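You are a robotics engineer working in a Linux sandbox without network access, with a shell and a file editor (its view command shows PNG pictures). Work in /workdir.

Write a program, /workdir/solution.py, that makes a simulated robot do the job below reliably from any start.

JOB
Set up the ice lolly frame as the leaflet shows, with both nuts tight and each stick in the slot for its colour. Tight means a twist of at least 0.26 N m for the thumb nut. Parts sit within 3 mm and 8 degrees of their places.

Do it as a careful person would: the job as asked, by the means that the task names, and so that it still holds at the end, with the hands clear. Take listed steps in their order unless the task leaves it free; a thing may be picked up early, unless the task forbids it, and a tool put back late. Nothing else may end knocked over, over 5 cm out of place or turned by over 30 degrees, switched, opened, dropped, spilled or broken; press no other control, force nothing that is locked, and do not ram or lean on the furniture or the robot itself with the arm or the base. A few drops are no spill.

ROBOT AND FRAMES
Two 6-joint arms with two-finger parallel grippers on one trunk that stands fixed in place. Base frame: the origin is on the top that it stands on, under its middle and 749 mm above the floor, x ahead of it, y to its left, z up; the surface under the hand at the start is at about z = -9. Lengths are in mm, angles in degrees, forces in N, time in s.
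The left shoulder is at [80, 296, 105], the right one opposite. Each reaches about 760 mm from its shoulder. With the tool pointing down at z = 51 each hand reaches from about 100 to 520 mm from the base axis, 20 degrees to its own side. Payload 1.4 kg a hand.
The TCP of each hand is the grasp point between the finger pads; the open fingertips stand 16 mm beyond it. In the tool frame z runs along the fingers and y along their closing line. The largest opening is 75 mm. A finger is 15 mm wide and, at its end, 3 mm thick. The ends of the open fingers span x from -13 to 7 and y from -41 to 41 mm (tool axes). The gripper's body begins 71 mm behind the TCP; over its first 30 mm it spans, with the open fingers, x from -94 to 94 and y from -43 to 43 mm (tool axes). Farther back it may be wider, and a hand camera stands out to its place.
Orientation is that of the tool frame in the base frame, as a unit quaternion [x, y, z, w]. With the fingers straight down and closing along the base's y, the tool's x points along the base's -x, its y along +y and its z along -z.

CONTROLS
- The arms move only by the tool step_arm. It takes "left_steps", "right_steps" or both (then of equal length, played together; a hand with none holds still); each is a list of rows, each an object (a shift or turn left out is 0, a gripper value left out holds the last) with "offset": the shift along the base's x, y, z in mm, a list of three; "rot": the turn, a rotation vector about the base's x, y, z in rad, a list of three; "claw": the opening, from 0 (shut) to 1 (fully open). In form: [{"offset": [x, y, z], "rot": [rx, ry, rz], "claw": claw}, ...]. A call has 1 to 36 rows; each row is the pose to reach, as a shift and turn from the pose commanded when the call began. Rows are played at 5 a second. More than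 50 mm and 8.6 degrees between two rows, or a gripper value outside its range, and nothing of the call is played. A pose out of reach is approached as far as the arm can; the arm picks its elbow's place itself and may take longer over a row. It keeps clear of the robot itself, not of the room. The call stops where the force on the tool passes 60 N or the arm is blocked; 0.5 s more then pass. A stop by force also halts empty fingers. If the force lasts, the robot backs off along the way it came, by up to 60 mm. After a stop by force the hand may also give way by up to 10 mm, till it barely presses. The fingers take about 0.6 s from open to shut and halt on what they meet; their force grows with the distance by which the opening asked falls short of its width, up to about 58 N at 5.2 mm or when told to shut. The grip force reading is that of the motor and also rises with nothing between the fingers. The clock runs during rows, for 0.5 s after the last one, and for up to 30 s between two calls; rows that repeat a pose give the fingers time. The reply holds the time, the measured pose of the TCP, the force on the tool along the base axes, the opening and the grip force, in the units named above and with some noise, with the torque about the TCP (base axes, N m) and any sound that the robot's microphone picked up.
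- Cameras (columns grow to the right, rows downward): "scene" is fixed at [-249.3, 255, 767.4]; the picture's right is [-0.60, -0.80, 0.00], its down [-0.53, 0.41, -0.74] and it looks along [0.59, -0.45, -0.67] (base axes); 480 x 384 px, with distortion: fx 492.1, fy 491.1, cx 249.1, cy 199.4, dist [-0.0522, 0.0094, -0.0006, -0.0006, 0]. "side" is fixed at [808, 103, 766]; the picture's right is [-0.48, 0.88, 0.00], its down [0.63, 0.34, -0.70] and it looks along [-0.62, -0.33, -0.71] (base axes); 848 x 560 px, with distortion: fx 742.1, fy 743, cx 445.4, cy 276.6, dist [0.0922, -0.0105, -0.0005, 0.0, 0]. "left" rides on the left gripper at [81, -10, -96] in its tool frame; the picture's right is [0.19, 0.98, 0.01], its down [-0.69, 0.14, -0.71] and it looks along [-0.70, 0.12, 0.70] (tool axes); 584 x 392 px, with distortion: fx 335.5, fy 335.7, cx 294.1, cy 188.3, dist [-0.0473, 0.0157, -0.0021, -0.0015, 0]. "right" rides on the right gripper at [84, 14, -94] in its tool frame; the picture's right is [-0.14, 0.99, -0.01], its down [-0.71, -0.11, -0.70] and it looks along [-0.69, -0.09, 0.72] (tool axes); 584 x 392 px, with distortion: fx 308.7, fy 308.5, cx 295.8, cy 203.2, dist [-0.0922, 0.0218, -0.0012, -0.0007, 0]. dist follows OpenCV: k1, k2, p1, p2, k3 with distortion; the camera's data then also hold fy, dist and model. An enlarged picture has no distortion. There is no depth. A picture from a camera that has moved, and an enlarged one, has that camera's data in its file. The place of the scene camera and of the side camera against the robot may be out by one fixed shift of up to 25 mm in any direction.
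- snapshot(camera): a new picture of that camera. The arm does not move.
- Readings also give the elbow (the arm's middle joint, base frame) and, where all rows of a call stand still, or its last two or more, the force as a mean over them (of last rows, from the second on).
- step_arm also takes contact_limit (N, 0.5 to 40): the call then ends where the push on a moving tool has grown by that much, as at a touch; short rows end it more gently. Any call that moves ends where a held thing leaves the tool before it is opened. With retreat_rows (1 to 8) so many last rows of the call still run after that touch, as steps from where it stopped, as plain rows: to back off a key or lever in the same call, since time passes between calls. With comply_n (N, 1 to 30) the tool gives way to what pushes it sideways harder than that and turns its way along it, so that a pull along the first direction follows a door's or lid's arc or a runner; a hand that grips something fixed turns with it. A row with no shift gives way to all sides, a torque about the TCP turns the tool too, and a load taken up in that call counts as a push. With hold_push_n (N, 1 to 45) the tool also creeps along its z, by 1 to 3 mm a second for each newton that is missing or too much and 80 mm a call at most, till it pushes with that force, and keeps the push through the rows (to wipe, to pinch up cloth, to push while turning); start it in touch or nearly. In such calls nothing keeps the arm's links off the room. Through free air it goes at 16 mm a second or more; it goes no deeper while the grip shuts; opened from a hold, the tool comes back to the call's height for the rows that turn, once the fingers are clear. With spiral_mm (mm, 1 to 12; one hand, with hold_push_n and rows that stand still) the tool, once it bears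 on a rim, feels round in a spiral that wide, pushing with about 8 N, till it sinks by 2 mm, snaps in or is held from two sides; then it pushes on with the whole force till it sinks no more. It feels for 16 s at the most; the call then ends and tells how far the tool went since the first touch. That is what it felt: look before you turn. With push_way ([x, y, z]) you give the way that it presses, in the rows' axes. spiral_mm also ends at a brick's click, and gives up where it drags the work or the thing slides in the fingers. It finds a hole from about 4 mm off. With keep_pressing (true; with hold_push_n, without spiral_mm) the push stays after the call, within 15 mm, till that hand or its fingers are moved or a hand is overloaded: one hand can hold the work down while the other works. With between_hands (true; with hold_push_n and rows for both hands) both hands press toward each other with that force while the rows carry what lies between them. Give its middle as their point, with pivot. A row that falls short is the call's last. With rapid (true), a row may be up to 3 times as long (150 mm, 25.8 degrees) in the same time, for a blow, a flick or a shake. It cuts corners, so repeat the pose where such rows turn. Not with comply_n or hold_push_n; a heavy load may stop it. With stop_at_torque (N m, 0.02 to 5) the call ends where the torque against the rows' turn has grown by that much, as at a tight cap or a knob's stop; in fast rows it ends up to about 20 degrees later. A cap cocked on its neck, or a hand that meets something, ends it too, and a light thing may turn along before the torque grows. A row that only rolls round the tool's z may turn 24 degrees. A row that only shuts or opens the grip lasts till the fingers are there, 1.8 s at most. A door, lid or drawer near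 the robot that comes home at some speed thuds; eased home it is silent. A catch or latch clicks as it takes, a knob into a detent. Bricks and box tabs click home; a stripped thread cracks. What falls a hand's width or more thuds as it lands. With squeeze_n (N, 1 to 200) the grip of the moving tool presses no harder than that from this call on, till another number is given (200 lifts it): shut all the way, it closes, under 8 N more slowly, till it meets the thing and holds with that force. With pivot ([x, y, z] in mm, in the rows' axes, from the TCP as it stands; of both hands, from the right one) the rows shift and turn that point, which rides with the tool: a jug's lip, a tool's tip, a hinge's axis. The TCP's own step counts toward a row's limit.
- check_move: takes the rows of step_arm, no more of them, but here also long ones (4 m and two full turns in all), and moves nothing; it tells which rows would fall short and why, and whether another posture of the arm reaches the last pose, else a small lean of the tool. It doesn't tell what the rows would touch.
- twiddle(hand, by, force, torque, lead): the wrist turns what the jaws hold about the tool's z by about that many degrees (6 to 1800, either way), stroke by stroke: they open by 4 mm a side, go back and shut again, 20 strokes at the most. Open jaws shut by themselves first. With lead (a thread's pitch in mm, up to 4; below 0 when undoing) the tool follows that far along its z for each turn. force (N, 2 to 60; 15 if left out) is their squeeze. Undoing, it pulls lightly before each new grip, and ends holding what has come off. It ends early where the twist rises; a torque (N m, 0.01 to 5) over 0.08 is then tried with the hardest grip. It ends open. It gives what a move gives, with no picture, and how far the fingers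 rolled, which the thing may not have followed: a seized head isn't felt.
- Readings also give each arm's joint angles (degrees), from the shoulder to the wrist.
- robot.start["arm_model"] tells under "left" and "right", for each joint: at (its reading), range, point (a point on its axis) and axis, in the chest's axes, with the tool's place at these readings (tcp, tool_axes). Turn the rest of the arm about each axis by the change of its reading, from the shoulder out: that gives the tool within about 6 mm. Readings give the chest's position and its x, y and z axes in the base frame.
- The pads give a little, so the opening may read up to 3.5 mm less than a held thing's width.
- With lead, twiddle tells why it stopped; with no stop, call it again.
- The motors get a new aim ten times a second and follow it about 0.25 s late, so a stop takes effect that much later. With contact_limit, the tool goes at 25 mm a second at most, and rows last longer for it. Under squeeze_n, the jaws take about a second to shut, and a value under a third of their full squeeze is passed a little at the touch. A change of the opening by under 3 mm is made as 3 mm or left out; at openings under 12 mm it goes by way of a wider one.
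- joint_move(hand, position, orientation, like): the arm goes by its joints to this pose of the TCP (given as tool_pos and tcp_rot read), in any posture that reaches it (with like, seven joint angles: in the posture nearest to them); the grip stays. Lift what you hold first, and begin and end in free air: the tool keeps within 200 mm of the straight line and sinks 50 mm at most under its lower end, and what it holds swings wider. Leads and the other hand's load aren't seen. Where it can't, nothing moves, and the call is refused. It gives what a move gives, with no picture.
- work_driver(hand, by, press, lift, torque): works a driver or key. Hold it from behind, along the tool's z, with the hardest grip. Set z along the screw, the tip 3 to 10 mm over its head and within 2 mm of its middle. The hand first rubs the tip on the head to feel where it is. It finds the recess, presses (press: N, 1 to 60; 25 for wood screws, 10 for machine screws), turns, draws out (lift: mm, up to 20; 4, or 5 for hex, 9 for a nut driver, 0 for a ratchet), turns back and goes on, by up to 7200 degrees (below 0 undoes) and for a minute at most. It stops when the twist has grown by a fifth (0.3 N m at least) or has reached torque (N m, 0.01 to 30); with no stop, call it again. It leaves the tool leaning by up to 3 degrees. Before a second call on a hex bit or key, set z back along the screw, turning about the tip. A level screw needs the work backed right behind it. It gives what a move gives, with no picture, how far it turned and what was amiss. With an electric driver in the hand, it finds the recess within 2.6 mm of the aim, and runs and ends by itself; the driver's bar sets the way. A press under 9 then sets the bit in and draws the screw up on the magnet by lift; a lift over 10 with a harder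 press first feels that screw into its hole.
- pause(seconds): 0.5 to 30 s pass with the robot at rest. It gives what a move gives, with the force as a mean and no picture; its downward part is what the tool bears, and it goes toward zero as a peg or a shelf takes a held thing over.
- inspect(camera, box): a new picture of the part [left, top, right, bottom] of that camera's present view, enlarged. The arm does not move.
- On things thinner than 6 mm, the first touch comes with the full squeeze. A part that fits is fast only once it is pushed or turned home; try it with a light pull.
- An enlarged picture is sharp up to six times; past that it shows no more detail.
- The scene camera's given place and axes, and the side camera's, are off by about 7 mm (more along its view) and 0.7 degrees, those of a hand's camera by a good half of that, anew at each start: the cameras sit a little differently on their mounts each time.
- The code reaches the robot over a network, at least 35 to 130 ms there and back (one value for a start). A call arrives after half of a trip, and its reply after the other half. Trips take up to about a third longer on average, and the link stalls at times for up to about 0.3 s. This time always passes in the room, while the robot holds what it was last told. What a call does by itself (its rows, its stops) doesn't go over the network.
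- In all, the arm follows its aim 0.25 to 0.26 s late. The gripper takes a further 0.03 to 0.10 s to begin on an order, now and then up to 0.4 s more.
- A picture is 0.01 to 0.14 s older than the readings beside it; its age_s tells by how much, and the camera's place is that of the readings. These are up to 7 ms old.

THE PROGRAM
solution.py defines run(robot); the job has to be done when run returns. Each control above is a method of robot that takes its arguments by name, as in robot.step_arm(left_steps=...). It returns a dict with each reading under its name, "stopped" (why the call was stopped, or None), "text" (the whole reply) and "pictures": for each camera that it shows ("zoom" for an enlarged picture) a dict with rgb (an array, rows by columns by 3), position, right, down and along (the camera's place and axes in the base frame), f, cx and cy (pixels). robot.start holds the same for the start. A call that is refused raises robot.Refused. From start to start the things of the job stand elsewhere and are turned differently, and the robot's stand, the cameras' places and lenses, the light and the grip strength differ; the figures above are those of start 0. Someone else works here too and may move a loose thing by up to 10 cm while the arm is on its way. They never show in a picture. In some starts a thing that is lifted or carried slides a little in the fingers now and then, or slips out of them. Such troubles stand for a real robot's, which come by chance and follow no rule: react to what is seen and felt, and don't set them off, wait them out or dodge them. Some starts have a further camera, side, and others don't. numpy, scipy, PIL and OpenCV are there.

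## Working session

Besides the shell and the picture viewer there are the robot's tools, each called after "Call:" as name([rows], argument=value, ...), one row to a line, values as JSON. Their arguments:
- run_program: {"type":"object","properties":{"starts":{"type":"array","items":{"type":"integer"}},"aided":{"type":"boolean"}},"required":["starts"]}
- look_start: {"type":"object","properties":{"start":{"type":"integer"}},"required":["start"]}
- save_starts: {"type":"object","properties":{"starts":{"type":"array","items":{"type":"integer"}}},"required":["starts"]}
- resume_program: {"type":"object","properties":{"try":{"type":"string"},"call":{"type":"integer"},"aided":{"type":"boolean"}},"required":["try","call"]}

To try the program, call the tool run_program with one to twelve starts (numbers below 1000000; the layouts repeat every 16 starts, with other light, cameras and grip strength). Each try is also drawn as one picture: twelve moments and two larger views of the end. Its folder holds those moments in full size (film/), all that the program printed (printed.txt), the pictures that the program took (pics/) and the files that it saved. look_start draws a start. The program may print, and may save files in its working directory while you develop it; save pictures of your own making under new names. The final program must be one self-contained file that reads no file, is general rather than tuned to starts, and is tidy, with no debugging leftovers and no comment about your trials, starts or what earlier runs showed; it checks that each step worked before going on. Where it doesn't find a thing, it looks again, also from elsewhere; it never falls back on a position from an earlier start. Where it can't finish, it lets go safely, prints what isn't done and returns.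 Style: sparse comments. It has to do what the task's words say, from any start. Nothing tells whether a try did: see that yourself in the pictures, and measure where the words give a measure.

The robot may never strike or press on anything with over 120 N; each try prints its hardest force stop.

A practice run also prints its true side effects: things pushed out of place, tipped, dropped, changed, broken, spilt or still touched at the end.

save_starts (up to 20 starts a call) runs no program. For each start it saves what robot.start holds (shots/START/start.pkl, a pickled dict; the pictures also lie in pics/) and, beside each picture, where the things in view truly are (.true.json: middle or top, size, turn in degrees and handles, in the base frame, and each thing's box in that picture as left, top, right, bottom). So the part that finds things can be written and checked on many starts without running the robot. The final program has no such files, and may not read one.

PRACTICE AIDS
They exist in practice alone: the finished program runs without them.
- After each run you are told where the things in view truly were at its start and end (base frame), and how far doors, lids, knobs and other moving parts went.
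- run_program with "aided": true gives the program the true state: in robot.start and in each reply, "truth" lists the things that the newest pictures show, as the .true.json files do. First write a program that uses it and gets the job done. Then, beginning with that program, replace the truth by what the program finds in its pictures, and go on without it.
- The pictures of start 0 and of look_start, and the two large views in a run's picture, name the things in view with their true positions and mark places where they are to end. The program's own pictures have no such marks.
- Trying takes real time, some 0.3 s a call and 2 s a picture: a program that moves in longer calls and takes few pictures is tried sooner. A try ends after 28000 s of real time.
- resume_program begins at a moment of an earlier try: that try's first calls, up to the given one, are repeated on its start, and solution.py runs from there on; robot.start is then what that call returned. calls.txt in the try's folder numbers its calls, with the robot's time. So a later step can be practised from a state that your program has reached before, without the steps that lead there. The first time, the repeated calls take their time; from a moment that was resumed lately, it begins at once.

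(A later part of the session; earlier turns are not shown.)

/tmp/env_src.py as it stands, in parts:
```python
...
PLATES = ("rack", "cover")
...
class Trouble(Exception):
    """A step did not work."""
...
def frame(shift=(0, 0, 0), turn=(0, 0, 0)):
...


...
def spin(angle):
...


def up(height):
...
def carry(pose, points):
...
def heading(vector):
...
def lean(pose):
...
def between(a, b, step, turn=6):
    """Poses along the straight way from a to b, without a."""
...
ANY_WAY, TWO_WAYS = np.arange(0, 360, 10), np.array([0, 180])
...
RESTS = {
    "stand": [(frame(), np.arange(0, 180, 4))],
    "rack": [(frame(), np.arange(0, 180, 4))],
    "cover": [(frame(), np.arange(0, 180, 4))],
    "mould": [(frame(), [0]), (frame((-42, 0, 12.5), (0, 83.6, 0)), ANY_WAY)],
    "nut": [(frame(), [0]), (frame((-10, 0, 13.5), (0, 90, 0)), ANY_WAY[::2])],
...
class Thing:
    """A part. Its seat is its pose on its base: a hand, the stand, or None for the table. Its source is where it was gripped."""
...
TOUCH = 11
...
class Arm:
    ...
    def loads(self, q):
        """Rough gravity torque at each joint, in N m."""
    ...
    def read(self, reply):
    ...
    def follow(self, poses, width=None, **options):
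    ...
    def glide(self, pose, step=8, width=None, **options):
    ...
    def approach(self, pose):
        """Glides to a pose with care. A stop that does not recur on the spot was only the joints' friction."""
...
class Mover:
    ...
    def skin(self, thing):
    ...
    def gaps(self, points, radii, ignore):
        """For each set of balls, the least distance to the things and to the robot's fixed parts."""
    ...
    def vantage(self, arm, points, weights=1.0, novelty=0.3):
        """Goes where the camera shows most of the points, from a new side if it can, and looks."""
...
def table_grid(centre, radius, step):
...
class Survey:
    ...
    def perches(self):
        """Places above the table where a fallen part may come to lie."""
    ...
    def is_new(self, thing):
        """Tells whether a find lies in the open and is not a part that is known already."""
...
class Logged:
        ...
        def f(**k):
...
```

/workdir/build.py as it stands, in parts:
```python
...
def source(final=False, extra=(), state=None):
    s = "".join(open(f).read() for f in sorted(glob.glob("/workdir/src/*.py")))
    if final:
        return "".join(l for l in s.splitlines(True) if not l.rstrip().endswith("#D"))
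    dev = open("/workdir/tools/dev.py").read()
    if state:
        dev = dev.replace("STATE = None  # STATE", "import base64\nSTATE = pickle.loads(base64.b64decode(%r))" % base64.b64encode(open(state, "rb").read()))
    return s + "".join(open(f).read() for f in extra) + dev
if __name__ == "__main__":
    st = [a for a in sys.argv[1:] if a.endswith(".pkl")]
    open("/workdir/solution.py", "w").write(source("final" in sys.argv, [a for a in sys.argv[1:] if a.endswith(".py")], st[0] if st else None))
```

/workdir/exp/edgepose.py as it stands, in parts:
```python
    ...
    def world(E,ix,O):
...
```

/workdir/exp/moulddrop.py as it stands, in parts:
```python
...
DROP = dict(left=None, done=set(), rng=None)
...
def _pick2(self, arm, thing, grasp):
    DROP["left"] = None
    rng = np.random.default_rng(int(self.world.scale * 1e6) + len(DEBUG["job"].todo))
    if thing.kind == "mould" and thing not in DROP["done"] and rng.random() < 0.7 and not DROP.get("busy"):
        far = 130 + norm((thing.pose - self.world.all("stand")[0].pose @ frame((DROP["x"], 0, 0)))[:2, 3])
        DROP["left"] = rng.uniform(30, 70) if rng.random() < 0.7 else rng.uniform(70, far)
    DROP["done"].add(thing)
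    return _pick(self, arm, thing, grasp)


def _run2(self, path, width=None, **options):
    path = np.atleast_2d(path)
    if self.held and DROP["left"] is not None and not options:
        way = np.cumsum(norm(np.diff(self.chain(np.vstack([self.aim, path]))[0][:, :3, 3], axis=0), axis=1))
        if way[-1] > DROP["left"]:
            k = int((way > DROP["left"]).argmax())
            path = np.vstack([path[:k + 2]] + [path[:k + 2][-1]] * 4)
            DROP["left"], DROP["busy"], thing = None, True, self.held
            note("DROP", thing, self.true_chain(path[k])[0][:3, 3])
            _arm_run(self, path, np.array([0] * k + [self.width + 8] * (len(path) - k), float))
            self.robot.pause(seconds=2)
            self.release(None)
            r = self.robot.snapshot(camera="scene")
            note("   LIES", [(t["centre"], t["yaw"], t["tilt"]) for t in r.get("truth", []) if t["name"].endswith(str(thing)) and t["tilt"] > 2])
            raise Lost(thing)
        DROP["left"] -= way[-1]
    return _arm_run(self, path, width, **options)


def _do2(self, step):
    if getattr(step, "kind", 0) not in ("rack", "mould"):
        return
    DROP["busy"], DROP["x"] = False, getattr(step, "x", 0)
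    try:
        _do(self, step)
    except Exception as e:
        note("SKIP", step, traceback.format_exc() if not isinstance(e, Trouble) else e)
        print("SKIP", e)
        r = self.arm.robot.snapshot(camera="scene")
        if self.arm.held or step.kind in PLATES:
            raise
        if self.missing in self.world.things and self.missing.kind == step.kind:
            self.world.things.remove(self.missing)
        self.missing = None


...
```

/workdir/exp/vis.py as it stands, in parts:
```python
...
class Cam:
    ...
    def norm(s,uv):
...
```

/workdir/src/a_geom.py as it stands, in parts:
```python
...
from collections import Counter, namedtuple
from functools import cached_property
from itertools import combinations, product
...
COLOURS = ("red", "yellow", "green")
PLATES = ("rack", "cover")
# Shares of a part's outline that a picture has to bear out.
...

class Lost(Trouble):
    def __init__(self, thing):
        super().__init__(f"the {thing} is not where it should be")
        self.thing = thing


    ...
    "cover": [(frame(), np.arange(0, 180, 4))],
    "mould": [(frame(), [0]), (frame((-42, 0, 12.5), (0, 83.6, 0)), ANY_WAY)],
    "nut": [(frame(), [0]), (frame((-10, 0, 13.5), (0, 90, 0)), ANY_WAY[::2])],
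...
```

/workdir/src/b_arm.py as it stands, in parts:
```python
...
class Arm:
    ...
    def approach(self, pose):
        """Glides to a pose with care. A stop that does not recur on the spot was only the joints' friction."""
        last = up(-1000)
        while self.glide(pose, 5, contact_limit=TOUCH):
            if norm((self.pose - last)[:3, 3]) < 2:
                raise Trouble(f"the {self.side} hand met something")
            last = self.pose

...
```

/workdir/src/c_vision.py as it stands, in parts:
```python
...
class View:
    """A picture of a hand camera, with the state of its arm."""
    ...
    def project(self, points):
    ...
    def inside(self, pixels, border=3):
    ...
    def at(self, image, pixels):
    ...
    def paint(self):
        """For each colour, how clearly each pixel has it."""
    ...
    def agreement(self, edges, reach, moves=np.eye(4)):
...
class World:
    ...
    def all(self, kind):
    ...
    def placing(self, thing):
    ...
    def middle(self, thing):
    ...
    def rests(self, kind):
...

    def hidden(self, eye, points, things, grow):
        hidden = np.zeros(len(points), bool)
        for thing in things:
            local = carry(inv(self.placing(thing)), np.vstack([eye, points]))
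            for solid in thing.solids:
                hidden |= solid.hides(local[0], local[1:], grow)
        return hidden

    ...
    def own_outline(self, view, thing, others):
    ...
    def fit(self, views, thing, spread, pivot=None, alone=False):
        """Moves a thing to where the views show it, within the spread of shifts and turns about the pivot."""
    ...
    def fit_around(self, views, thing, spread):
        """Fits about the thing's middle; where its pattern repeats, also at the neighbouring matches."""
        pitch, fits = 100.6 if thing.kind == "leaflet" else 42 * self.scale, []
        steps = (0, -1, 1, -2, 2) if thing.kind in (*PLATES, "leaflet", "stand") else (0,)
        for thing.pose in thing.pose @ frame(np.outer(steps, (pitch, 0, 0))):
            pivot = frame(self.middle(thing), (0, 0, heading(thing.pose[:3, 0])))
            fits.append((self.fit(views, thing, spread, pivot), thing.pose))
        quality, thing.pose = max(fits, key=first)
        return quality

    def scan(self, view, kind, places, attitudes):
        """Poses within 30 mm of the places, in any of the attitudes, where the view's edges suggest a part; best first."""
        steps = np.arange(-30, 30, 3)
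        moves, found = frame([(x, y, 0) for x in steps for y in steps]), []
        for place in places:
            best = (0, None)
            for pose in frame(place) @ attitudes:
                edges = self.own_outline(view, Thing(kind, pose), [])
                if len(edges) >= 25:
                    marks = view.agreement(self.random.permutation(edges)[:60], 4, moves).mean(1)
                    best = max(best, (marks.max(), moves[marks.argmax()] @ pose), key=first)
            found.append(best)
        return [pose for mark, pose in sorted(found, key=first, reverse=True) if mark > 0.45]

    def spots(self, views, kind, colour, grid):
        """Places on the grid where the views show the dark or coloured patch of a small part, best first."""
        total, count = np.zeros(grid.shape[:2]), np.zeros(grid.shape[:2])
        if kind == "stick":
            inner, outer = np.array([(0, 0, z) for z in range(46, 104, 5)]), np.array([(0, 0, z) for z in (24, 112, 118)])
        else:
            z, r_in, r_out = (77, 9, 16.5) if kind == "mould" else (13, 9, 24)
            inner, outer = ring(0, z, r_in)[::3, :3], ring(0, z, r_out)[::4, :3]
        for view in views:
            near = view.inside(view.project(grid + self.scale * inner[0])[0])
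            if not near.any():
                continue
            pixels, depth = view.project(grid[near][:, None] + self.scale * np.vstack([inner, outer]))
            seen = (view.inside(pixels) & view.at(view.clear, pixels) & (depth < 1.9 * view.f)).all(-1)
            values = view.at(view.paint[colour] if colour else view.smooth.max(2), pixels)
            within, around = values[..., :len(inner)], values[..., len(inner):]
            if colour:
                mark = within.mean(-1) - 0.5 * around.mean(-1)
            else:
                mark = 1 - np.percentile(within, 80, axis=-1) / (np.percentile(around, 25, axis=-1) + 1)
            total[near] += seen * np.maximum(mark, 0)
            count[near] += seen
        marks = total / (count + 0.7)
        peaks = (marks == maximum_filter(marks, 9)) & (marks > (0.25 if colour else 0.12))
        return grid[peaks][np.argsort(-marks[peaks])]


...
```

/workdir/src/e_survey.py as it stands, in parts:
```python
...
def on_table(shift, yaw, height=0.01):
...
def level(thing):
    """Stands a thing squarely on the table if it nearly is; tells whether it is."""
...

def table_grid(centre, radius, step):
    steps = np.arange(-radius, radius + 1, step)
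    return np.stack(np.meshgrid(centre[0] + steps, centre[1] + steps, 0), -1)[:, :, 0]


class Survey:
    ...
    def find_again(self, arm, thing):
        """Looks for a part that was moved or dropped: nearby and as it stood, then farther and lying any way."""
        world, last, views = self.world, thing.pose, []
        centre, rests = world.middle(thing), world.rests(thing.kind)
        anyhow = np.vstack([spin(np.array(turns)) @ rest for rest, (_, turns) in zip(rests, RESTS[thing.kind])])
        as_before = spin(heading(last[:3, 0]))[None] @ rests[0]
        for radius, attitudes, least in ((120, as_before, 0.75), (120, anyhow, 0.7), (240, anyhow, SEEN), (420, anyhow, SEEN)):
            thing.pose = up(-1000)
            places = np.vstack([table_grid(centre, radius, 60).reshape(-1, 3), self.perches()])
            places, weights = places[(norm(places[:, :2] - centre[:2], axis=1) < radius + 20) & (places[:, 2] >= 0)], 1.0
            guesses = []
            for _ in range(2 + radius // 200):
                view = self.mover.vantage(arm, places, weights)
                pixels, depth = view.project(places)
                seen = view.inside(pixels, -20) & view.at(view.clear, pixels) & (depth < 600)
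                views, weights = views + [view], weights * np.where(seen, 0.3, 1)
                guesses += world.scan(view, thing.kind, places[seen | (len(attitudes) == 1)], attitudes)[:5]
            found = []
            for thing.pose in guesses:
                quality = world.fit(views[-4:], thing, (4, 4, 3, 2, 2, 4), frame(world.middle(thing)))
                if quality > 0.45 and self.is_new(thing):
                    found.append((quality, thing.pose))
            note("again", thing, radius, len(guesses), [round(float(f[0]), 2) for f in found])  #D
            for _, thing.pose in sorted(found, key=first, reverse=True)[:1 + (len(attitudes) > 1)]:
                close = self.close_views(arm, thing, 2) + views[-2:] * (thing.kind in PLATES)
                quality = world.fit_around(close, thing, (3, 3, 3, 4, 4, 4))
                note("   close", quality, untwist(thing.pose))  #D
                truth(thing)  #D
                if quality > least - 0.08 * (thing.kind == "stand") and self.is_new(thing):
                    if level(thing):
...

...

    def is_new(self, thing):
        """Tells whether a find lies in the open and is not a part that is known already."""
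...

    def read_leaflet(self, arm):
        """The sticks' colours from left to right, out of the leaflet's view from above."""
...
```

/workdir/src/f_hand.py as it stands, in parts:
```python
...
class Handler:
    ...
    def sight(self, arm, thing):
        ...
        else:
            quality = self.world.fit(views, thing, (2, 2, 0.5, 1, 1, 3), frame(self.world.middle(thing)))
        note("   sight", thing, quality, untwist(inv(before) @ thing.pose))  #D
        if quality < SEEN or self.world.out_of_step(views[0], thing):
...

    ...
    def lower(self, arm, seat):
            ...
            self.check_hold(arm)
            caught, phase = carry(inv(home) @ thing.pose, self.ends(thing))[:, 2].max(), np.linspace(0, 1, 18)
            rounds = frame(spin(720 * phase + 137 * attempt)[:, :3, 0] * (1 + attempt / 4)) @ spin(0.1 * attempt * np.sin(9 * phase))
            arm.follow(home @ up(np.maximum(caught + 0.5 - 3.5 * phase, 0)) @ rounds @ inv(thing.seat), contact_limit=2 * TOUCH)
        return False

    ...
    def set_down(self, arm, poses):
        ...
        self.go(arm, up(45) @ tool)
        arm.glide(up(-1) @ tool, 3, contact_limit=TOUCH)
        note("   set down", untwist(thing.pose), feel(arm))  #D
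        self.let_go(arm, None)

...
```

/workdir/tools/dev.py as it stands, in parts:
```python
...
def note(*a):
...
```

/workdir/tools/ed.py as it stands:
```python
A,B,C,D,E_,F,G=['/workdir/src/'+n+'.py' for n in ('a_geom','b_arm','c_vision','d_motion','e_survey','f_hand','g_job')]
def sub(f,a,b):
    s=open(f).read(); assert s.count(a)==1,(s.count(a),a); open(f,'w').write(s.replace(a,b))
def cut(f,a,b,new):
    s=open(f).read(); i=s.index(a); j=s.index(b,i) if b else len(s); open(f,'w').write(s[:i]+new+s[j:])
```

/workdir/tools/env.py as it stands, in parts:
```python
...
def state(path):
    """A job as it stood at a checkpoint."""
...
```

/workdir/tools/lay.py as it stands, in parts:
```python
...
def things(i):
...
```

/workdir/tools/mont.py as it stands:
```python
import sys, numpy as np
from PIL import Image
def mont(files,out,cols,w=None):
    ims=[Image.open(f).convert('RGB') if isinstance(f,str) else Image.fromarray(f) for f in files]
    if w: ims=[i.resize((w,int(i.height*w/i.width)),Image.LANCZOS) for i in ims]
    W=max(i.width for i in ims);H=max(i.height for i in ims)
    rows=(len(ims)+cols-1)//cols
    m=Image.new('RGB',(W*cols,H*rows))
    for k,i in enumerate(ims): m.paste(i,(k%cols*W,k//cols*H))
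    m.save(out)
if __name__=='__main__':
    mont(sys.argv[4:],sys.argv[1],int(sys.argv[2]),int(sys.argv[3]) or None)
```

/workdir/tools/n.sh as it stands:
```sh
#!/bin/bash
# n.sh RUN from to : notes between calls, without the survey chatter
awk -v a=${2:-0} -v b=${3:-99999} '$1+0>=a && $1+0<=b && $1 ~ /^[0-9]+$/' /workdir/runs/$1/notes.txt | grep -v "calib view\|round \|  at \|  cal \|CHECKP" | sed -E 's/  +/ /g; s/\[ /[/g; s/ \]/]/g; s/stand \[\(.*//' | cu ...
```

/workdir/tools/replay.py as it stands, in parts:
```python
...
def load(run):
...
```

View /tmp/a.png

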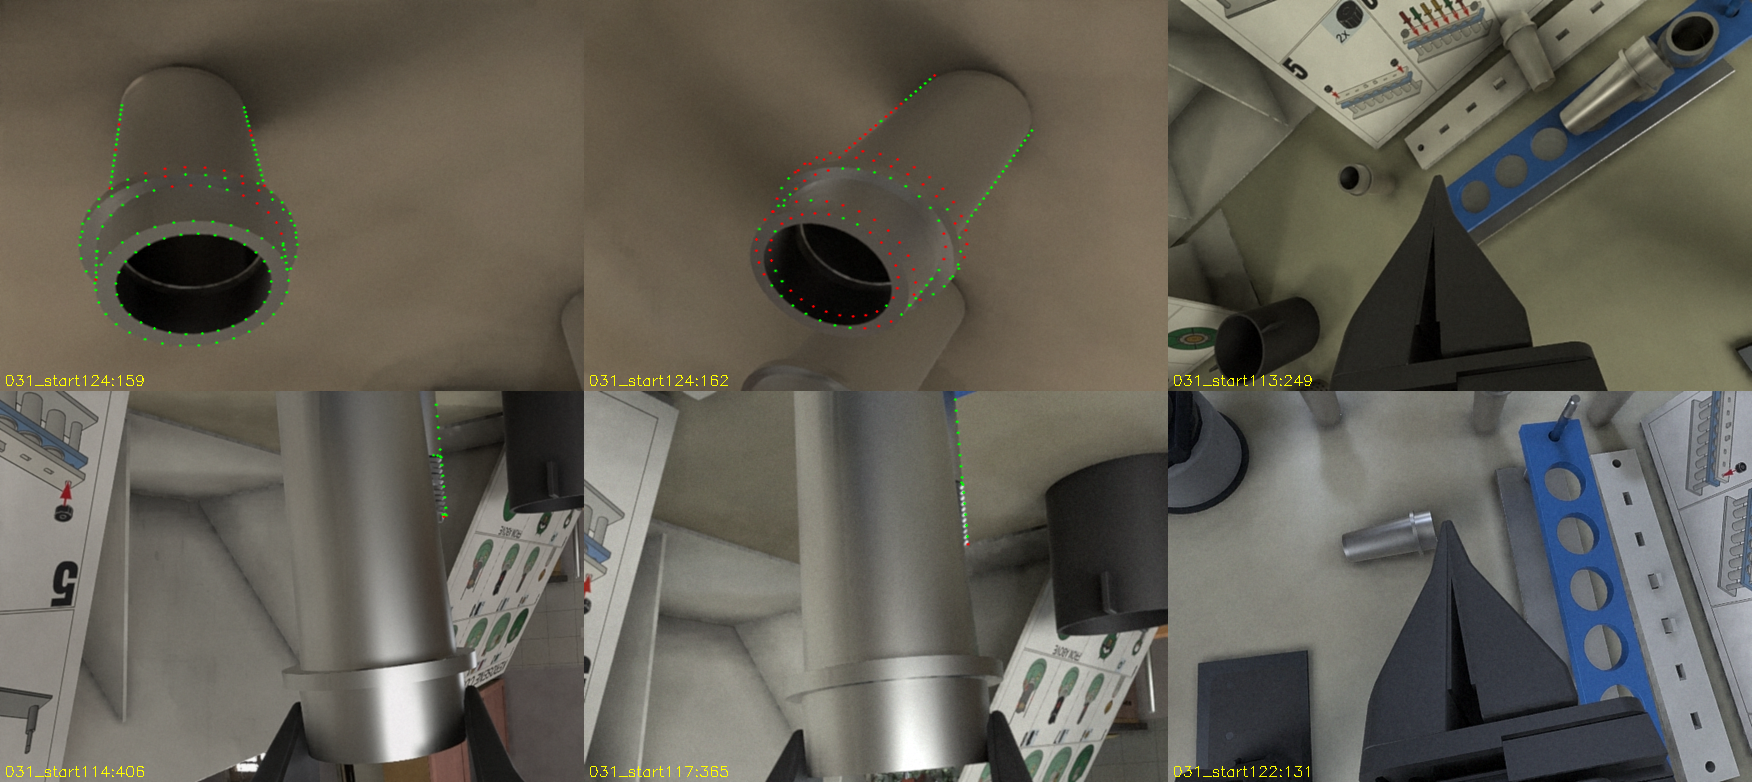

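```bash
cd /workdir && export OMP_NUM_THREADS=1 && cat >> tools/env.py <<'EOF'
_D={}
def view_at(job,run,call):
    D=_D.get(run) or _D.setdefault(run,load('/workdir/runs/'+run)); arm=job.arm
    for r in [r for n,k,r in D['log'][:call] if n=='step_arm' and isinstance(r,dict)][-2:]: arm.read(r)
    return View(dict(D['log'][call-1][2]['pictures']['zoom'],rgb=np.array(Image.open(D['files'][call]).convert('RGB'))),arm)
def state_before(run,call):
    return state(f'runs/{run}/state_%d.pkl'%max(s for f in glob.glob(f'/workdir/runs/{run}/state_*.pkl') if (s:=int(f.split('_')[-1][:-4]))<call))
EOF
cat > /tmp/t.py <<'EOF'
import sys; sys.path.append('/workdir/tools')
from env import *
run='031_start122'; job=state_before(run,131); w=job.world; v=view_at(job,run,131)
anyhow=np.vstack([spin(np.array(turns))@rest for rest,(_,turns) in zip(w.rests('mould'),RESTS['mould'])])
c=np.array([329,-161,0]); places=np.vstack([table_grid(c,240,60).reshape(-1,3),job.survey.perches()])
px,d=v.project(places); seen=v.inside(px,-20)&v.at(v.clear,px)&(d<600)
print(places[seen&(norm(places[:,:2]-(181,-100),axis=1)<70)])
t=Thing('mould',frame()); w.things.append(t)
for p in w.scan(v,'mould',places[seen],anyhow)[:14]:
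    t.pose=p; m=w.middle(t); a=v.agreement(w.own_outline(v,t,[]),4).mean(); g=job.mover.gaps(carry(p[None],job.mover.skin(t)),0,[t])[0]
    print(m,'%.2f'%a,'gap %.0f'%g,job.survey.is_new(t),'%.2f'%w.fit([v],t,(4,4,3,2,2,4),frame(m)))
EOF
python3 /tmp/t.py
```

```text
[[ 149. -161.    0.]
 [ 149. -101.    0.]
 [ 149.  -41.    0.]
 [ 209.  -41.    0.]]
[407.    16.    55.64] 0.96 gap -0 False 0.00
[531.06  24.17  19.12] 0.88 gap -26 True 0.00
[124.94  38.71  19.12] 0.38 gap -12 True 0.28
[548.    12.88  19.12] 0.51 gap -26 False 0.00
[476.     0.88  19.12] 0.56 gap -13 False 0.25
[ 558.36 -119.1    19.12] 0.82 gap -40 False 0.00
[558.06  -8.83  19.12] 0.69 gap -28 False 0.00
[121.94  38.71  19.12] 0.41 gap -11 True 0.30
[ 492.06 -235.17   19.12] 0.45 gap -23 False 0.37
[284.    19.    55.64] 0.80 gap -0 False 0.00
[503.   -74.    55.64] 0.57 gap -24 False 0.24
[ 493.06 -187.7    19.12] 0.62 gap -25 False 0.59
[504.94 -58.17  19.12] 0.63 gap -33 False 0.00
[475.06 -14.3   19.12] 0.67 gap -22 False 0.40
```

```bash
cd /workdir && export OMP_NUM_THREADS=1 && sed -n '120,160p' tools/dev.py; grep -n "level(" src/*.py | grep -v on_level
```

```text
def run(robot):
    t0, c0 = time.time(), time.process_time()
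    try:
        _run(Logged(robot))
    except Exception:
        note(traceback.format_exc())
        print("EXC", traceback.format_exc().splitlines()[-1][:200])
    finally:
        note("real", time.time() - t0, "cpu", time.process_time() - c0)
        if not DEBUG["echo"]:
            open("notes.txt", "w").write("\n".join(DEBUG["lines"]) + "\n")
            start = dict(robot.start, pictures={c: {a: b for a, b in p.items() if a != "rgb"} for c, p in robot.start["pictures"].items()})
            pickle.dump(dict(start=start, log=DEBUG["log"], snaps=DEBUG["snaps"]), open("log.pkl", "wb"))
src/e_survey.py:12:def level(thing):
src/e_survey.py:188:        level(stand)
src/e_survey.py:236:                    if level(thing):
src/f_hand.py:136:        if level(thing):
src/f_hand.py:204:        level(thing)
src/f_hand.py:208:        level(stand)
```

```bash
cd /workdir && export OMP_NUM_THREADS=1 && python3 - <<'EOF'
import sys; sys.path.append('tools')
from ed import *
cut(E_,'def level(thing):','def table_grid','')
sub(C,'''    def hidden(self, eye''','''    def level(self, thing):
        """Lays a thing squarely on the table if it nearly lies so; tells whether it does."""
        for rest in self.rests(thing.kind):
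            middle, top = self.middle(thing), thing.pose[:3, :3] @ rest[2, :3]
            turn = np.degrees(np.cross(top, (0, 0, 1)))
            pose = frame(middle, turn) @ frame(-middle) @ thing.pose
            if top[2] > 0 and norm(turn) < (1.5 if thing.kind in PLATES else 3 + lean(rest) / 12) and (pose - rest)[2, 3] < 3.5:
                thing.pose = up((rest - pose)[2, 3]) @ pose
                return True
        return False

    def hidden(self, eye''')
sub(C,'''    def scan(self, view''','''    def confirm(self, views, thing):
        """The quality of a small part's pose in views that may disagree a little."""
        pose, marks = thing.pose, []
        for view in views:
            marks.append(self.fit([view], thing, (1.2, 1.2, 1.2, 0.7, 0.7, 0.7), frame(self.middle(thing))))
            thing.pose = pose
        return np.mean(marks) - 0.08

    def scan(self, view''')
sub(E_,'        level(stand)','        self.world.level(stand)')
sub(F,'        level(stand)','        self.world.level(stand)')
sub(F,'        level(thing)\n','        self.world.level(thing)\n')
cut(F,'''        if level(thing):
            quality''','''        note("   sight"''','''        if self.world.level(thing):
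            spread = on_table(2.5, 1 if thing.kind in PLATES else 0.01 + 3 * norm(thing.pose[:2, 2]), 0.6)
            quality = self.world.fit(views, thing, spread, frame(self.world.middle(thing)))
        elif thing.kind == "stick" and lean(thing.pose) < 10:
            thing.pose = frame(before[:3, 3], (0, 0, heading(before[:3, 0])))
            quality = self.world.fit(views, thing, (2, 2, 0.1, 0.5, 1, 3), thing.pose @ up(60))
        else:
            quality = self.world.fit(views, thing, (2.5, 2.5, 1, 1, 1, 3), frame(self.world.middle(thing)))
''')
sub(F,'''        arm.glide(up(-1) @ tool, 3, contact_limit=TOUCH)
''','''        with suppress(Blocked):
            arm.approach(up(-0.5) @ tool)
''')
sub(A,'from functools','from contextlib import suppress\nfrom functools')
sub(A,'''class Lost(Trouble):''','''class Blocked(Trouble):
    """The hand met something on its way."""


class Lost(Trouble):''')
sub(B,'raise Trouble(f"the {self.side} hand met','raise Blocked(f"the {self.side} hand met')
sub(A,'''(frame((-42, 0, 12.5), (0, 83.6, 0)), ANY_WAY)],''','''(frame((-42, 0, 12.5), (0, 83.6, 0)), ANY_WAY), (frame((0, 0, 77), (0, 180, 0)), [0])],''')
sub(F,'''            caught, phase = carry''','''            arm.glide(home @ up((inv(home) @ thing.pose)[2, 3] + 0.5) @ inv(thing.seat), 4, contact_limit=2 * TOUCH)
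            caught, phase = carry''') if 0 else 0
sub(F,'''            arm.follow(home @ up(np.maximum(caught + 0.5 - 3.5 * phase, 0)) @ rounds @ inv(thing.seat), contact_limit=2 * TOUCH)
''','''            poses = home @ up(np.maximum(caught + 0.5 - 3.5 * phase, 0)) @ rounds @ inv(thing.seat)
            arm.follow(np.vstack([between(arm.pose, poses[0], 8), poses[1:]]), contact_limit=2 * TOUCH)
''')
cut(E_,'''            places, weights = places[(norm''','''            found = []''','''            near = (norm(places[:, :2] - centre[:2], axis=1) < radius + 20) & (places[:, 2] >= 0)
            places, weights, guesses = places[near & self.in_the_open(places + (-30, 0, 5))], 1.0, []
            for _ in range(2 + radius // 125):
                view = self.mover.vantage(arm, places, weights)
                pixels, depth = view.project(places)
                seen = view.inside(pixels, -20) & (depth < 600)
                views, weights = views + [view], weights * np.where(seen & view.at(view.clear, pixels), 0.3, 1)
                poses = world.scan(view, thing.kind, places[seen | (len(attitudes) == 1)], attitudes)
                guesses += [pose for pose in poses if self.is_new(Thing(thing.kind, pose))][:5]
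''')
sub(E_,'''                note("   close"''','''                if thing.kind in SMALL:
                    quality = max(quality, world.confirm(close, thing))
                note("   close"''')
sub(E_,'''                    if level(thing):
                        world.fit(close, thing, on_table(2, 1))''','''                    if world.level(thing):
                        world.fit(close, thing, on_table(2, 1), frame(world.middle(thing)))''')
cut(E_,'''    def is_new(self''','''    def read_leaflet''','''    def in_the_open(self, points):
        return ~self.world.hidden(np.array([0, points[:, 1].mean(), 400]), points, self.world.all("leaflet"), 0)

    def is_new(self, thing):
        """Tells whether a find lies in the open and is not a part that is known already."""
        middle = self.world.middle(thing)
        others = [self.world.middle(t) for t in self.world.all(thing.kind) if t is not thing]
        return self.in_the_open(middle[None])[0] and all(norm(other - middle) > 14 for other in others)

''')
sub(A,'PLATES = ("rack", "cover")','PLATES, SMALL = ("rack", "cover"), ("mould", "nut", "stick")')
sub(C,'''steps = (0, -1, 1, -2, 2) if thing.kind in (*PLATES, "leaflet", "stand") else (0,)''','''steps = (0,) if thing.kind in SMALL else (0, -1, 1, -2, 2)''')
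# several baked-in states
s=open('build.py').read()
s=s.replace('''"import base64\\nSTATE = pickle.loads(base64.b64decode(%r))" % base64.b64encode(open(state, "rb").read()))''','''"import base64\\nSTATE = pickle and [pickle.loads(base64.b64decode(x)) for x in %r]" % [base64.b64encode(open(f, "rb").read()) for f in state])''').replace('st[0] if st else None','st')
open('build.py','w').write(s)
sub('tools/dev.py','''    t0, c0 = time.time()''','''    global STATE
    if isinstance(STATE, list):
        STATE = min(STATE, key=lambda s: abs(s["start"]["t"] - robot.start["t"]) + norm(np.subtract(s["start"]["right_tool_pos"], robot.start["right_tool_pos"])))
    t0, c0 = time.time()''')
EOF
sed -n '/def find_again/,/def is_seated/p' src/e_survey.py; sed -i 's/^px,d=v.project(places); seen=.*/px,d=v.project(places); seen=v.inside(px,-20)\&(d<600)\&job.survey.in_the_open(places+(-30,0,5))/; s/^for p in w.scan(v,.mould.,places\[seen\],anyhow)\[:14\]/t0=time.time(); P=w.scan(v,"mould",places[seen],anyhow); print(time.time()-t0)\nfor p in [p for p in P if job.survey.is_new(Thing("mould",p))][:8]/' /tmp/t.py; python3 /tmp/t.py
```

```text
    def find_again(self, arm, thing):
        """Looks for a part that was moved or dropped: nearby and as it stood, then farther and lying any way."""
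        world, last, views = self.world, thing.pose, []
        centre, rests = world.middle(thing), world.rests(thing.kind)
        anyhow = np.vstack([spin(np.array(turns)) @ rest for rest, (_, turns) in zip(rests, RESTS[thing.kind])])
        as_before = spin(heading(last[:3, 0]))[None] @ rests[0]
        for radius, attitudes, least in ((120, as_before, 0.75), (120, anyhow, 0.7), (240, anyhow, SEEN), (420, anyhow, SEEN)):
            thing.pose = up(-1000)
            places = np.vstack([table_grid(centre, radius, 60).reshape(-1, 3), self.perches()])
            near = (norm(places[:, :2] - centre[:2], axis=1) < radius + 20) & (places[:, 2] >= 0)
            places, weights, guesses = places[near & self.in_the_open(places + (-30, 0, 5))], 1.0, []
            for _ in range(2 + radius // 125):
                view = self.mover.vantage(arm, places, weights)
                pixels, depth = view.project(places)
                seen = view.inside(pixels, -20) & (depth < 600)
                views, weights = views + [view], weights * np.where(seen & view.at(view.clear, pixels), 0.3, 1)
                poses = world.scan(view, thing.kind, places[seen | (len(attitudes) == 1)], attitudes)
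                guesses += [pose for pose in poses if self.is_new(Thing(thing.kind, pose))][:5]
            found = []
            for thing.pose in guesses:
                quality = world.fit(views[-4:], thing, (4, 4, 3, 2, 2, 4), frame(world.middle(thing)))
                if quality > 0.45 and self.is_new(thing):
                    found.append((quality, thing.pose))
            note("again", thing, radius, len(guesses), [round(float(f[0]), 2) for f in found])  #D
            for _, thing.pose in sorted(found, key=first, reverse=True)[:1 + (len(attitudes) > 1)]:
                close = self.close_views(arm, thing, 2) + views[-2:] * (thing.kind in PLATES)
                quality = world.fit_around(close, thing, (3, 3, 3, 4, 4, 4))
                if thing.kind in SMALL:
                    quality = max(quality, world.confirm(close, thing))
                note("   close", quality, untwist(thing.pose))  #D
                truth(thing)  #D
                if quality > least - 0.08 * (thing.kind == "stand") and self.is_new(thing):
                    if world.level(thing):
                        world.fit(close, thing, on_table(2, 1), frame(world.middle(thing)))
                    return
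        thing.pose = last
        raise Hopeless(f"the {thing} was not found again")

    def is_seated(self, views, thing, seat):
[[ 149. -161.    0.]
 [ 209. -161.    0.]
 [ 149. -101.    0.]
 [ 209. -101.    0.]
 [ 149.  -41.    0.]
 [ 209.  -41.    0.]]
7.788088798522949
[531.06  24.17  19.12] 0.88 gap -26 True 0.00
[124.94  38.71  19.12] 0.38 gap -12 True 0.29
[ 193.88 -104.     19.12] 0.71 gap 30 True 0.68
[ 263.94 -154.7    19.12] 0.61 gap 4 True 0.48
[ 346.94 -267.71   19.12] 0.46 gap -4 True 0.00
[121.94  38.71  19.12] 0.41 gap -11 True 0.26
[128.94  39.7   19.12] 0.74 gap -8 True 0.49
[ 344.   -256.88   19.12] 0.84 gap -4 True 0.00
```

```bash
cd /workdir && export OMP_NUM_THREADS=1 && python3 - <<'EOF'
import sys; sys.path.append('tools')
from ed import *
sub(C,'''            found.append(best)
        return [pose for mark, pose in sorted(found, key=first, reverse=True) if mark > 0.45]''','''            if best[0] > 0.45:
                marks = view.agreement(self.own_outline(view, Thing(kind, best[1]), self.things), 4)
                found.append((marks.sum() / (len(marks) + 20), best[1]))
        return [pose for mark, pose in sorted(found, key=first, reverse=True) if mark > 0.3]''')
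s=open('exp/moulddrop.py').read()
s=s.replace('thing.kind == "mould" and thing not in DROP["done"] and rng.random() < 0.7','thing.kind in ("nut", "stick") and thing not in DROP["done"]').replace('rng.uniform(30, 70) if rng.random() < 0.7 else rng.uniform(70, far)','rng.uniform(20, 44)')
s=s.replace('not in ("rack", "mould")','not in ("nut", "stick")').replace('and t["tilt"] > 2','and (t["tilt"] > 2 or t["centre"][2] < 70)')
open('exp/smalldrop.py','w').write(s)
EOF
python3 /tmp/t.py | tail -8 | head -3
for r in 100 101 103 110 34; do echo $r $(grep -B1 "STEP Step(kind='nut'" runs/027_start$r/notes.txt | head -1); done
```

```text
[ 193.88 -104.     19.12] 0.71 gap 30 True 0.68
[128.94  39.7   19.12] 0.74 gap -8 True 0.45
[ 478.06 -175.7    19.12] 0.47 gap -17 True 0.49
100 245 CHECKPOINT 245
101 254 CHECKPOINT 254
103 260 CHECKPOINT 260
110 245 CHECKPOINT 245
34 279 CHECKPOINT 279
```

```bash
cd /workdir && python3 build.py runs/027_start100/state_245.pkl runs/027_start103/state_260.pkl exp/smalldrop.py
```

```text
(no output)
```

Call:
resume_program(try="027_start100", call=245, aided=true)

```text
start 100: the program ran to its end; ended at 1903 s after 580 calls; force stops 0; side effects: none; picture: runs/032_start100/film.png
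truly, at the start (base frame, mm): mould stand middle [286.0, -254.0, 53.0], turned -101.0 degrees; mould rack middle [182.0, -247.0, 3.0], turned -111.0 degrees; slotted cover middle [367.0, -284.0, 3.0], turned -100.0 degrees; lolly mould middle [135.0, -48.0, 35.0], turned -112.0 degrees; red stick middle [122.0, -442.0, 52.0], turned -100.0 degrees; lolly mould middle [160.0, 26.0, 35.0], turned -100.0 degrees; yellow stick middle [251.0, -464.0, 52.0], turned -100.0 degrees; lolly mould middle [230.0, -47.0, 35.0], turned -126.0 degrees; green stick middle [187.0, -453.0, 52.0], turned -100.0 degrees; lolly mould middle [255.0, 28.0, 35.0], turned -136.0 degrees; green stick middle [219.0, -459.0, 52.0], turned -100.0 degrees; lolly mould middle [410.0, -59.0, 35.0], turned -131.0 degrees; yellow stick middle [284.0, -470.0, 52.0], turned -100.0 degrees; lolly mould middle [328.0, -1.0, 35.0], turned -92.0 degrees; red stick middle [154.0, -447.0, 52.0], turned -100.0 degrees; thumb nut middle [33.0, -515.0, 6.0], turned -102.0 degrees
truly, at the end (base frame, mm): mould stand middle [285.0, -255.0, 53.0], turned -101.0 degrees; mould rack middle [285.0, -255.0, 65.0], turned -101.0 degrees; slotted cover middle [285.0, -255.0, 91.0], turned -101.0 degrees; lolly mould middle [265.0, -354.0, 49.0], turned -116.0 degrees; red stick middle [123.0, -443.0, 52.0], turned -99.0 degrees; lolly mould middle [280.0, -274.0, 49.0], turned -102.0 degrees; yellow stick middle [296.0, -196.0, 84.0], turned -100.0 degrees; lolly mould middle [272.0, -315.0, 49.0], turned -125.0 degrees; green stick middle [188.0, -454.0, 52.0], turned -100.0 degrees; lolly mould middle [288.0, -235.0, 49.0], turned -139.0 degrees; green stick middle [220.0, -460.0, 52.0], turned -101.0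 degrees; lolly mould middle [303.0, -156.0, 49.0], turned -136.0 degrees; yellow stick middle [287.0, -470.0, 52.0], turned -100.0 degrees; lolly mould middle [295.0, -195.0, 49.0], turned -95.0 degrees; red stick middle [156.0, -448.0, 52.0], turned -100.0 degrees; thumb nut middle [312.0, -119.0, 111.0], turned -161.0 degrees
SKIP the red stick was not found again
SKIP the green stick was not found again
SKIP the green stick was not found again
SKIP the yellow stick cannot be taken up where it lies
SKIP the red stick was not found again
The frame is set up.
```

```bash
cd /workdir && tools/n.sh 032_start100 0 999 150 | grep -E "DROP|LIES|RELAY|TROUBLE|again|close" | sed -E 's/Step\(.*\)//; s/is not where it should be//' | cut -c1-110 | head -60
```

```text
11 DROP nut [25.95 -512.13 65.12]
14 LIES [([33.0, -516.0, 6.0], -102.0, 0)]
14 TROUBLE Lost the nut 
38 again nut 120 7 [0.91, 0.46, 0.91, 0.46, 0.61]
44 close 0.96 [26.71 -513.03 0.48 0.06 0.37 -1.19]
77 DROP nut [93.18 -539.52 45.4]
80 LIES []
80 TROUBLE Lost the nut 
104 again nut 120 10 [0.91, 0.47, 0.47, 0.48, 0.46, 0.47, 0.51]
110 close 0.86 [92.61 -540.53 0.99 -1.81 0.32 0.04]
146 DROP red stick [147.14 -444.19 134.98]
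149 LIES [([123.0, -443.0, 52.0], -100.0, 0), ([155.0, -447.0, 52.0], -100.0, 0)]
149 TROUBLE Lost the red stick 
172 again red stick 120 7 [0.59, 0.57]
178 close 0.14 [261.84 -401.82 8.45 11.23 114.7 127.53]
182 again red stick 120 10 [0.56, 0.53, 0.48, 0.46, 0.48, 0.47, 0.5]
188 close 0.26 [91.19 -453.68 37.38 8.34 90.15 -7.69]
194 close 0.37 [196.52 -474.85 37.59 -127.78 9.08 112.63]
200 again red stick 240 15 [0.47, 0.5, 0.53, 0.7, 0.63, 0.54, 0.61, 0.55, 0.5]
206 close 0.12 [256.43 -237. -0.13 78.3 62.67 -83.99]
212 close 0.56 [293.43 -481.11 -3.63 -107.54 -1.13 140.55]
222 again red stick 420 25 [0.69, 0.8, 0.71, 0.49, 0.48, 0.45, 0.52, 0.71, 0.72, 0.69, 0.52, 0.77, 0.76, 0.68,
228 close 0.09 [118.62 -808.23 5.67 75.58 59.23 -85.58]
234 close 0.31 [117.28 -744.81 0.89 72.65 48.82 -73.71]
234 TROUBLE Hopeless the red stick was not found again
234 SKIP  the red stick was not found again
243 DROP yellow stick [276.83 -467.8 127.91]
246 LIES [([253.0, -464.0, 52.0], -100.0, 0), ([284.0, -469.0, 52.0], -100.0, 2)]
246 TROUBLE Lost the yellow stick 
269 again yellow stick 120 7 [0.67, 0.56]
275 close 0.44 [226.32 -398.13 85.04 -17.14 -116.47 -130.43]
279 again yellow stick 120 10 [0.53, 0.57, 0.47]
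285 close 0.86 [203.26 -458.23 21.09 66.83 57.39 64.58]
316 DROP green stick [214.03 -457.22 122.12]
319 LIES [([188.0, -454.0, 52.0], -100.0, 0), ([221.0, -459.0, 52.0], -101.0, 0)]
319 TROUBLE Lost the green stick 
342 again green stick 120 10 [0.46]
348 close 0.21 [287.04 -515.07 41.17 8.1 117.24 133.56]
352 again green stick 120 10 [0.54, 0.57, 0.54, 0.53]
358 close 0.30 [233.46 -484.66 -1.5 -110.11 16.2 134.31]
364 close 0.34 [286.23 -491.47 10.49 -119.36 9.47 122.74]
370 again green stick 240 15 [0.52, 0.53, 0.46, 0.51, 0.45, 0.61, 0.65]
376 close 0.53 [266.23 -488.31 8.01 -124.26 22.25 128.16]
382 close 0.45 [298.23 -489.02 13.42 -130.03 4.14 115.12]
394 again green stick 420 25 [0.78, 0.58, 0.48, 0.64, 0.62, 0.62, 0.59, 0.75, 0.58, 0.64, 0.63, 0.55, 0.59, 0.
400 close 0 [-45.51 -482.83 2.49 77.92 40.1 39.69]
406 close 0.18 [418.14 -878.26 6.81 -87.04 45.86 108.57]
406 TROUBLE Hopeless the green stick was not found again
406 SKIP  the green stick was not found again
413 TROUBLE Lost the green stick 
418 again green stick 120 10 []
422 again green stick 120 10 [0.63, 0.58, 0.54]
428 close 0.09 [297.15 -456.31 102.89 -70.33 52.49 79.51]
434 close 0.21 [223.69 -394.86 -4.69 -62.49 58.85 59.84]
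440 again green stick 240 15 [0.45, 0.74, 0.77, 0.78, 0.54]
446 close 0 [45.38 -564.78 4.06 84.78 47.61 -96.]
452 close 0.34 [293.59 -347.42 0.71 -55.46 65.21 65.54]
462 again green stick 420 25 [0.54, 0.49, 0.75, 0.59, 0.56, 0.69, 0.6, 0.45, 0.46, 0.52, 0.48]
468 close 0.44 [132.81 -738.79 8.06 -3.18 92.69 -21.13]
474 close 0.30 [408.36 -823.44 -3.28 -109.64 16.53 126.64]
```

```bash
cd /workdir && export OMP_NUM_THREADS=1 && python3 - <<'EOF'
import sys; sys.path.append('tools')
from ed import *
cut(C,'''    def confirm(self''','''    def spots(''','''    def tint(self, views, thing):
        """How far the views show a stick's colour where it should be; 1 for other things."""
        if not thing.colour:
            return 1
        spine = carry(self.placing(thing), [(0, 0, z) for z in range(40, 100, 5)])
        return min(1, 0.25 + max(float(view.at(view.paint[thing.colour], view.project(spine)[0]).mean()) for view in views))

    def confirm(self, views, thing):
        """The quality of a small part's pose in views that may disagree a little."""
        pose, marks = thing.pose, []
        for view in views:
            marks.append(self.fit([view], thing, (1.2, 1.2, 1.2, 0.7, 0.7, 0.7), frame(self.middle(thing))))
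            thing.pose = pose
        return max(np.mean(marks) - 0.08, self.quality(views, thing) or 0) * self.tint(views, thing)

    def scan(self, view, thing, places, attitudes):
        """Likenesses of a thing that the view's edges suggest within 30 mm of the places, in any of the attitudes."""
        steps = np.arange(-30, 30, 3)
        moves, found = frame([(x, y, 0) for x in steps for y in steps]), []
        for place in places:
            best = (0, None)
            for pose in frame(place) @ attitudes:
                edges = self.own_outline(view, Thing(thing.kind, pose), [])
                if len(edges) >= 25:
                    marks = view.agreement(self.random.permutation(edges)[:60], 4, moves).mean(1)
                    likeness = Thing(thing.kind, moves[marks.argmax()] @ pose, thing.colour)
                    best = max(best, (marks.max() * self.tint([view], likeness), likeness), key=first)
            if best[0] > 0.45:
                marks = view.agreement(self.own_outline(view, best[1], self.things), 4)
                found.append((marks.sum() / (len(marks) + 20), best[1]))
        return [likeness for mark, likeness in sorted(found, key=first, reverse=True) if mark > 0.3]

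''')
cut(E_,'''            near = (norm(places''','''            for _ in range(2 + radius''','''            near = (norm(places[:, :2] - centre[:2], axis=1) < radius + 20) & (places[:, 2] >= 0)
            places, weights = places[near & self.in_the_open(places + (-30, 0, 5))], 1.0
            guesses = [t.source for t in world.all(thing.kind)]
''')
sub(E_,'''                poses = world.scan(view, thing.kind, places[seen | (len(attitudes) == 1)], attitudes)
                guesses += [pose for pose in poses if self.is_new(Thing(thing.kind, pose))][:5]''','''                likenesses = world.scan(view, thing, places[seen | (len(attitudes) == 1)], attitudes)
                guesses += [likeness.pose for likeness in likenesses if self.is_new(likeness)][:5]''')
sub(E_,'''                if thing.kind in SMALL:
                    quality = max(quality, world.confirm(close, thing))''','''                if thing.kind in SMALL:
                    quality = world.confirm(close, thing)''')
sub(E_,'''frame(world.middle(thing)))
                if quality > 0.45 and''','''frame(world.middle(thing)))
                if quality * world.tint(views[-4:], thing) > 0.45 and''')
s=open('exp/smalldrop.py').read()
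s=s.replace('rng.uniform(20, 44)','rng.uniform(38, 75)')
open('exp/smalldrop.py','w').write(s)
EOF
python3 build.py runs/027_start100/state_245.pkl runs/027_start103/state_260.pkl exp/smalldrop.py
```

```text
(no output)
```

Call:
resume_program(try="027_start103", call=260, aided=true)

```text
start 103: the program ran to its end; ended at 1566 s after 574 calls; force stops 0; side effects: none; picture: runs/033_start103/film.png
truly, at the start (base frame, mm): mould stand middle [356.0, -208.0, 54.0], turned -87.0 degrees; mould rack middle [223.0, -219.0, -1.0], turned -89.0 degrees; slotted cover middle [448.0, -129.0, -1.0], turned -84.0 degrees; lolly mould middle [217.0, 0.0, 34.0], turned -80.0 degrees; red stick middle [260.0, -430.0, 53.0], turned -84.0 degrees; lolly mould middle [292.0, 138.0, 34.0], turned -103.0 degrees; green stick middle [332.0, -422.0, 53.0], turned -84.0 degrees; lolly mould middle [296.0, 6.0, 34.0], turned -90.0 degrees; yellow stick middle [404.0, -414.0, 53.0], turned -84.0 degrees; lolly mould middle [271.0, 64.0, 34.0], turned -81.0 degrees; yellow stick middle [440.0, -411.0, 53.0], turned -84.0 degrees; lolly mould middle [360.0, 4.0, 34.0], turned -80.0 degrees; green stick middle [368.0, -418.0, 53.0], turned -84.0 degrees; lolly mould middle [332.0, 74.0, 34.0], turned -98.0 degrees; red stick middle [296.0, -426.0, 53.0], turned -84.0 degrees; thumb nut middle [270.0, -540.0, 2.0], turned -84.0 degrees
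truly, at the end (base frame, mm): mould stand middle [356.0, -208.0, 54.0], turned -87.0 degrees; mould rack middle [355.0, -208.0, 67.0], turned -87.0 degrees; slotted cover middle [356.0, -208.0, 95.0], turned -87.0 degrees; lolly mould middle [360.0, -320.0, 49.0], turned -78.0 degrees; red stick middle [350.0, -97.0, 88.0], turned -87.0 degrees; lolly mould middle [349.0, -98.0, 49.0], turned -108.0 degrees; green stick middle [362.0, -605.0, 5.0], turned -175.0 degrees; lolly mould middle [358.0, -275.0, 49.0], turned -89.0 degrees; yellow stick middle [356.0, -230.0, 88.0], turned -87.0 degrees; lolly mould middle [356.0, -231.0, 49.0], turned -64.0 degrees; yellow stick middle [437.0, -327.0, 1.0], turned -37.0 degrees; lolly mould middle [354.0, -186.0, 49.0], turned -93.0 degrees; green stick middle [352.0, -142.0, 88.0], turned -87.0 degrees; lolly mould middle [351.0, -141.0, 49.0], turned -95.0 degrees; red stick middle [361.0, -320.0, 88.0], turned -89.0 degrees; thumb nut middle [348.0, -56.0, 117.0], turned -154.0 degrees
SKIP the yellow stick was not found again
SKIP the green stick cannot be taken up where it lies
The frame is set up.
```

```bash
cd /workdir && tools/n.sh 033_start103 0 999 150 | grep -E "DROP|LIES|RELAY|TROUBLE|again|close" | sed -E 's/Step\(.*\)//; s/is not where it should be//' | cut -c1-110 | head -70
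```

```text
13 DROP nut [260.63 -544.86 70.64]
16 LIES [([278.0, -539.0, 2.0], -78.0, 0)]
16 TROUBLE Lost the nut 
39 again nut 120 11 [0.84, 0.52, 0.85, 0.55, 0.84, 0.45, 0.56]
45 close 0.79 [271.77 -544.47 -0.5 1.98 -2.78 10.38]
81 DROP nut [373.04 -540.91 65.31]
84 LIES []
84 TROUBLE Lost the nut 
107 again nut 120 12 [0.85, 0.58, 0.85]
113 close 0.82 [330.65 -546.81 0.71 0.02 0.33 -1.2]
147 DROP red stick [251.27 -434.72 142.38]
150 LIES [([259.0, -430.0, 53.0], -84.0, 1), ([296.0, -426.0, 53.0], -84.0, 0)]
150 TROUBLE Lost the red stick 
173 again red stick 120 6 [0.78]
179 close 0.94 [252.38 -435.71 5.05 -0.62 -0.69 95.82]
212 DROP green stick [331.65 -435.11 157.31]
215 LIES [([362.0, -605.0, 5.0], -175.0, 82), ([368.0, -418.0, 53.0], -84.0, 0)]
215 TROUBLE Lost the green stick 
238 again green stick 120 6 []
242 again green stick 120 6 []
248 again green stick 240 10 [0.53, 0.66]
254 close 0.82 [406.27 -605.25 3.5 115.32 4.34 -132.84]
317 DROP yellow stick [441.5 -381.39 165.64]
320 LIES [([404.0, -415.0, 53.0], -84.0, 0), ([438.0, -327.0, 0.0], -37.0, 89)]
320 TROUBLE Lost the yellow stick 
343 again yellow stick 120 6 []
347 again yellow stick 120 6 []
353 again yellow stick 240 11 [0.56]
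359 close 0.30 [358.84 -439.21 1.85 61.23 74.15 73.74]
369 again yellow stick 420 12 []
369 TROUBLE Hopeless the yellow stick was not found again
369 SKIP  the yellow stick was not found again
380 DROP yellow stick [397.76 -401.72 151.83]
383 LIES [([404.0, -415.0, 53.0], -84.0, 0), ([437.0, -327.0, 1.0], -37.0, 90)]
383 TROUBLE Lost the yellow stick 
406 again yellow stick 120 5 [0.76]
412 close 0.90 [397.04 -421.68 6.97 -0.25 0.31 95.78]
435 TROUBLE Hopeless the green stick cannot be taken up where it lies
446 DROP red stick [295.63 -440.3 157.9]
449 LIES [([121.0, -467.0, 0.0], -66.0, 87)]
449 TROUBLE Lost the red stick 
472 again red stick 120 5 []
476 again red stick 120 5 []
482 again red stick 240 9 [0.66, 0.49, 0.49]
488 close 0.84 [66.21 -491.57 5.25 57.15 84.68 87.79]
498 TROUBLE Trouble the red stick cannot be set in as it is held
511 TROUBLE Trouble the red stick cannot be set in as it is held
538 again red stick 120 5 []
542 again red stick 120 7 [0.82, 0.82]
548 close 0.78 [213.58 -159.32 11.84 89.83 6.35 -4.29]
```

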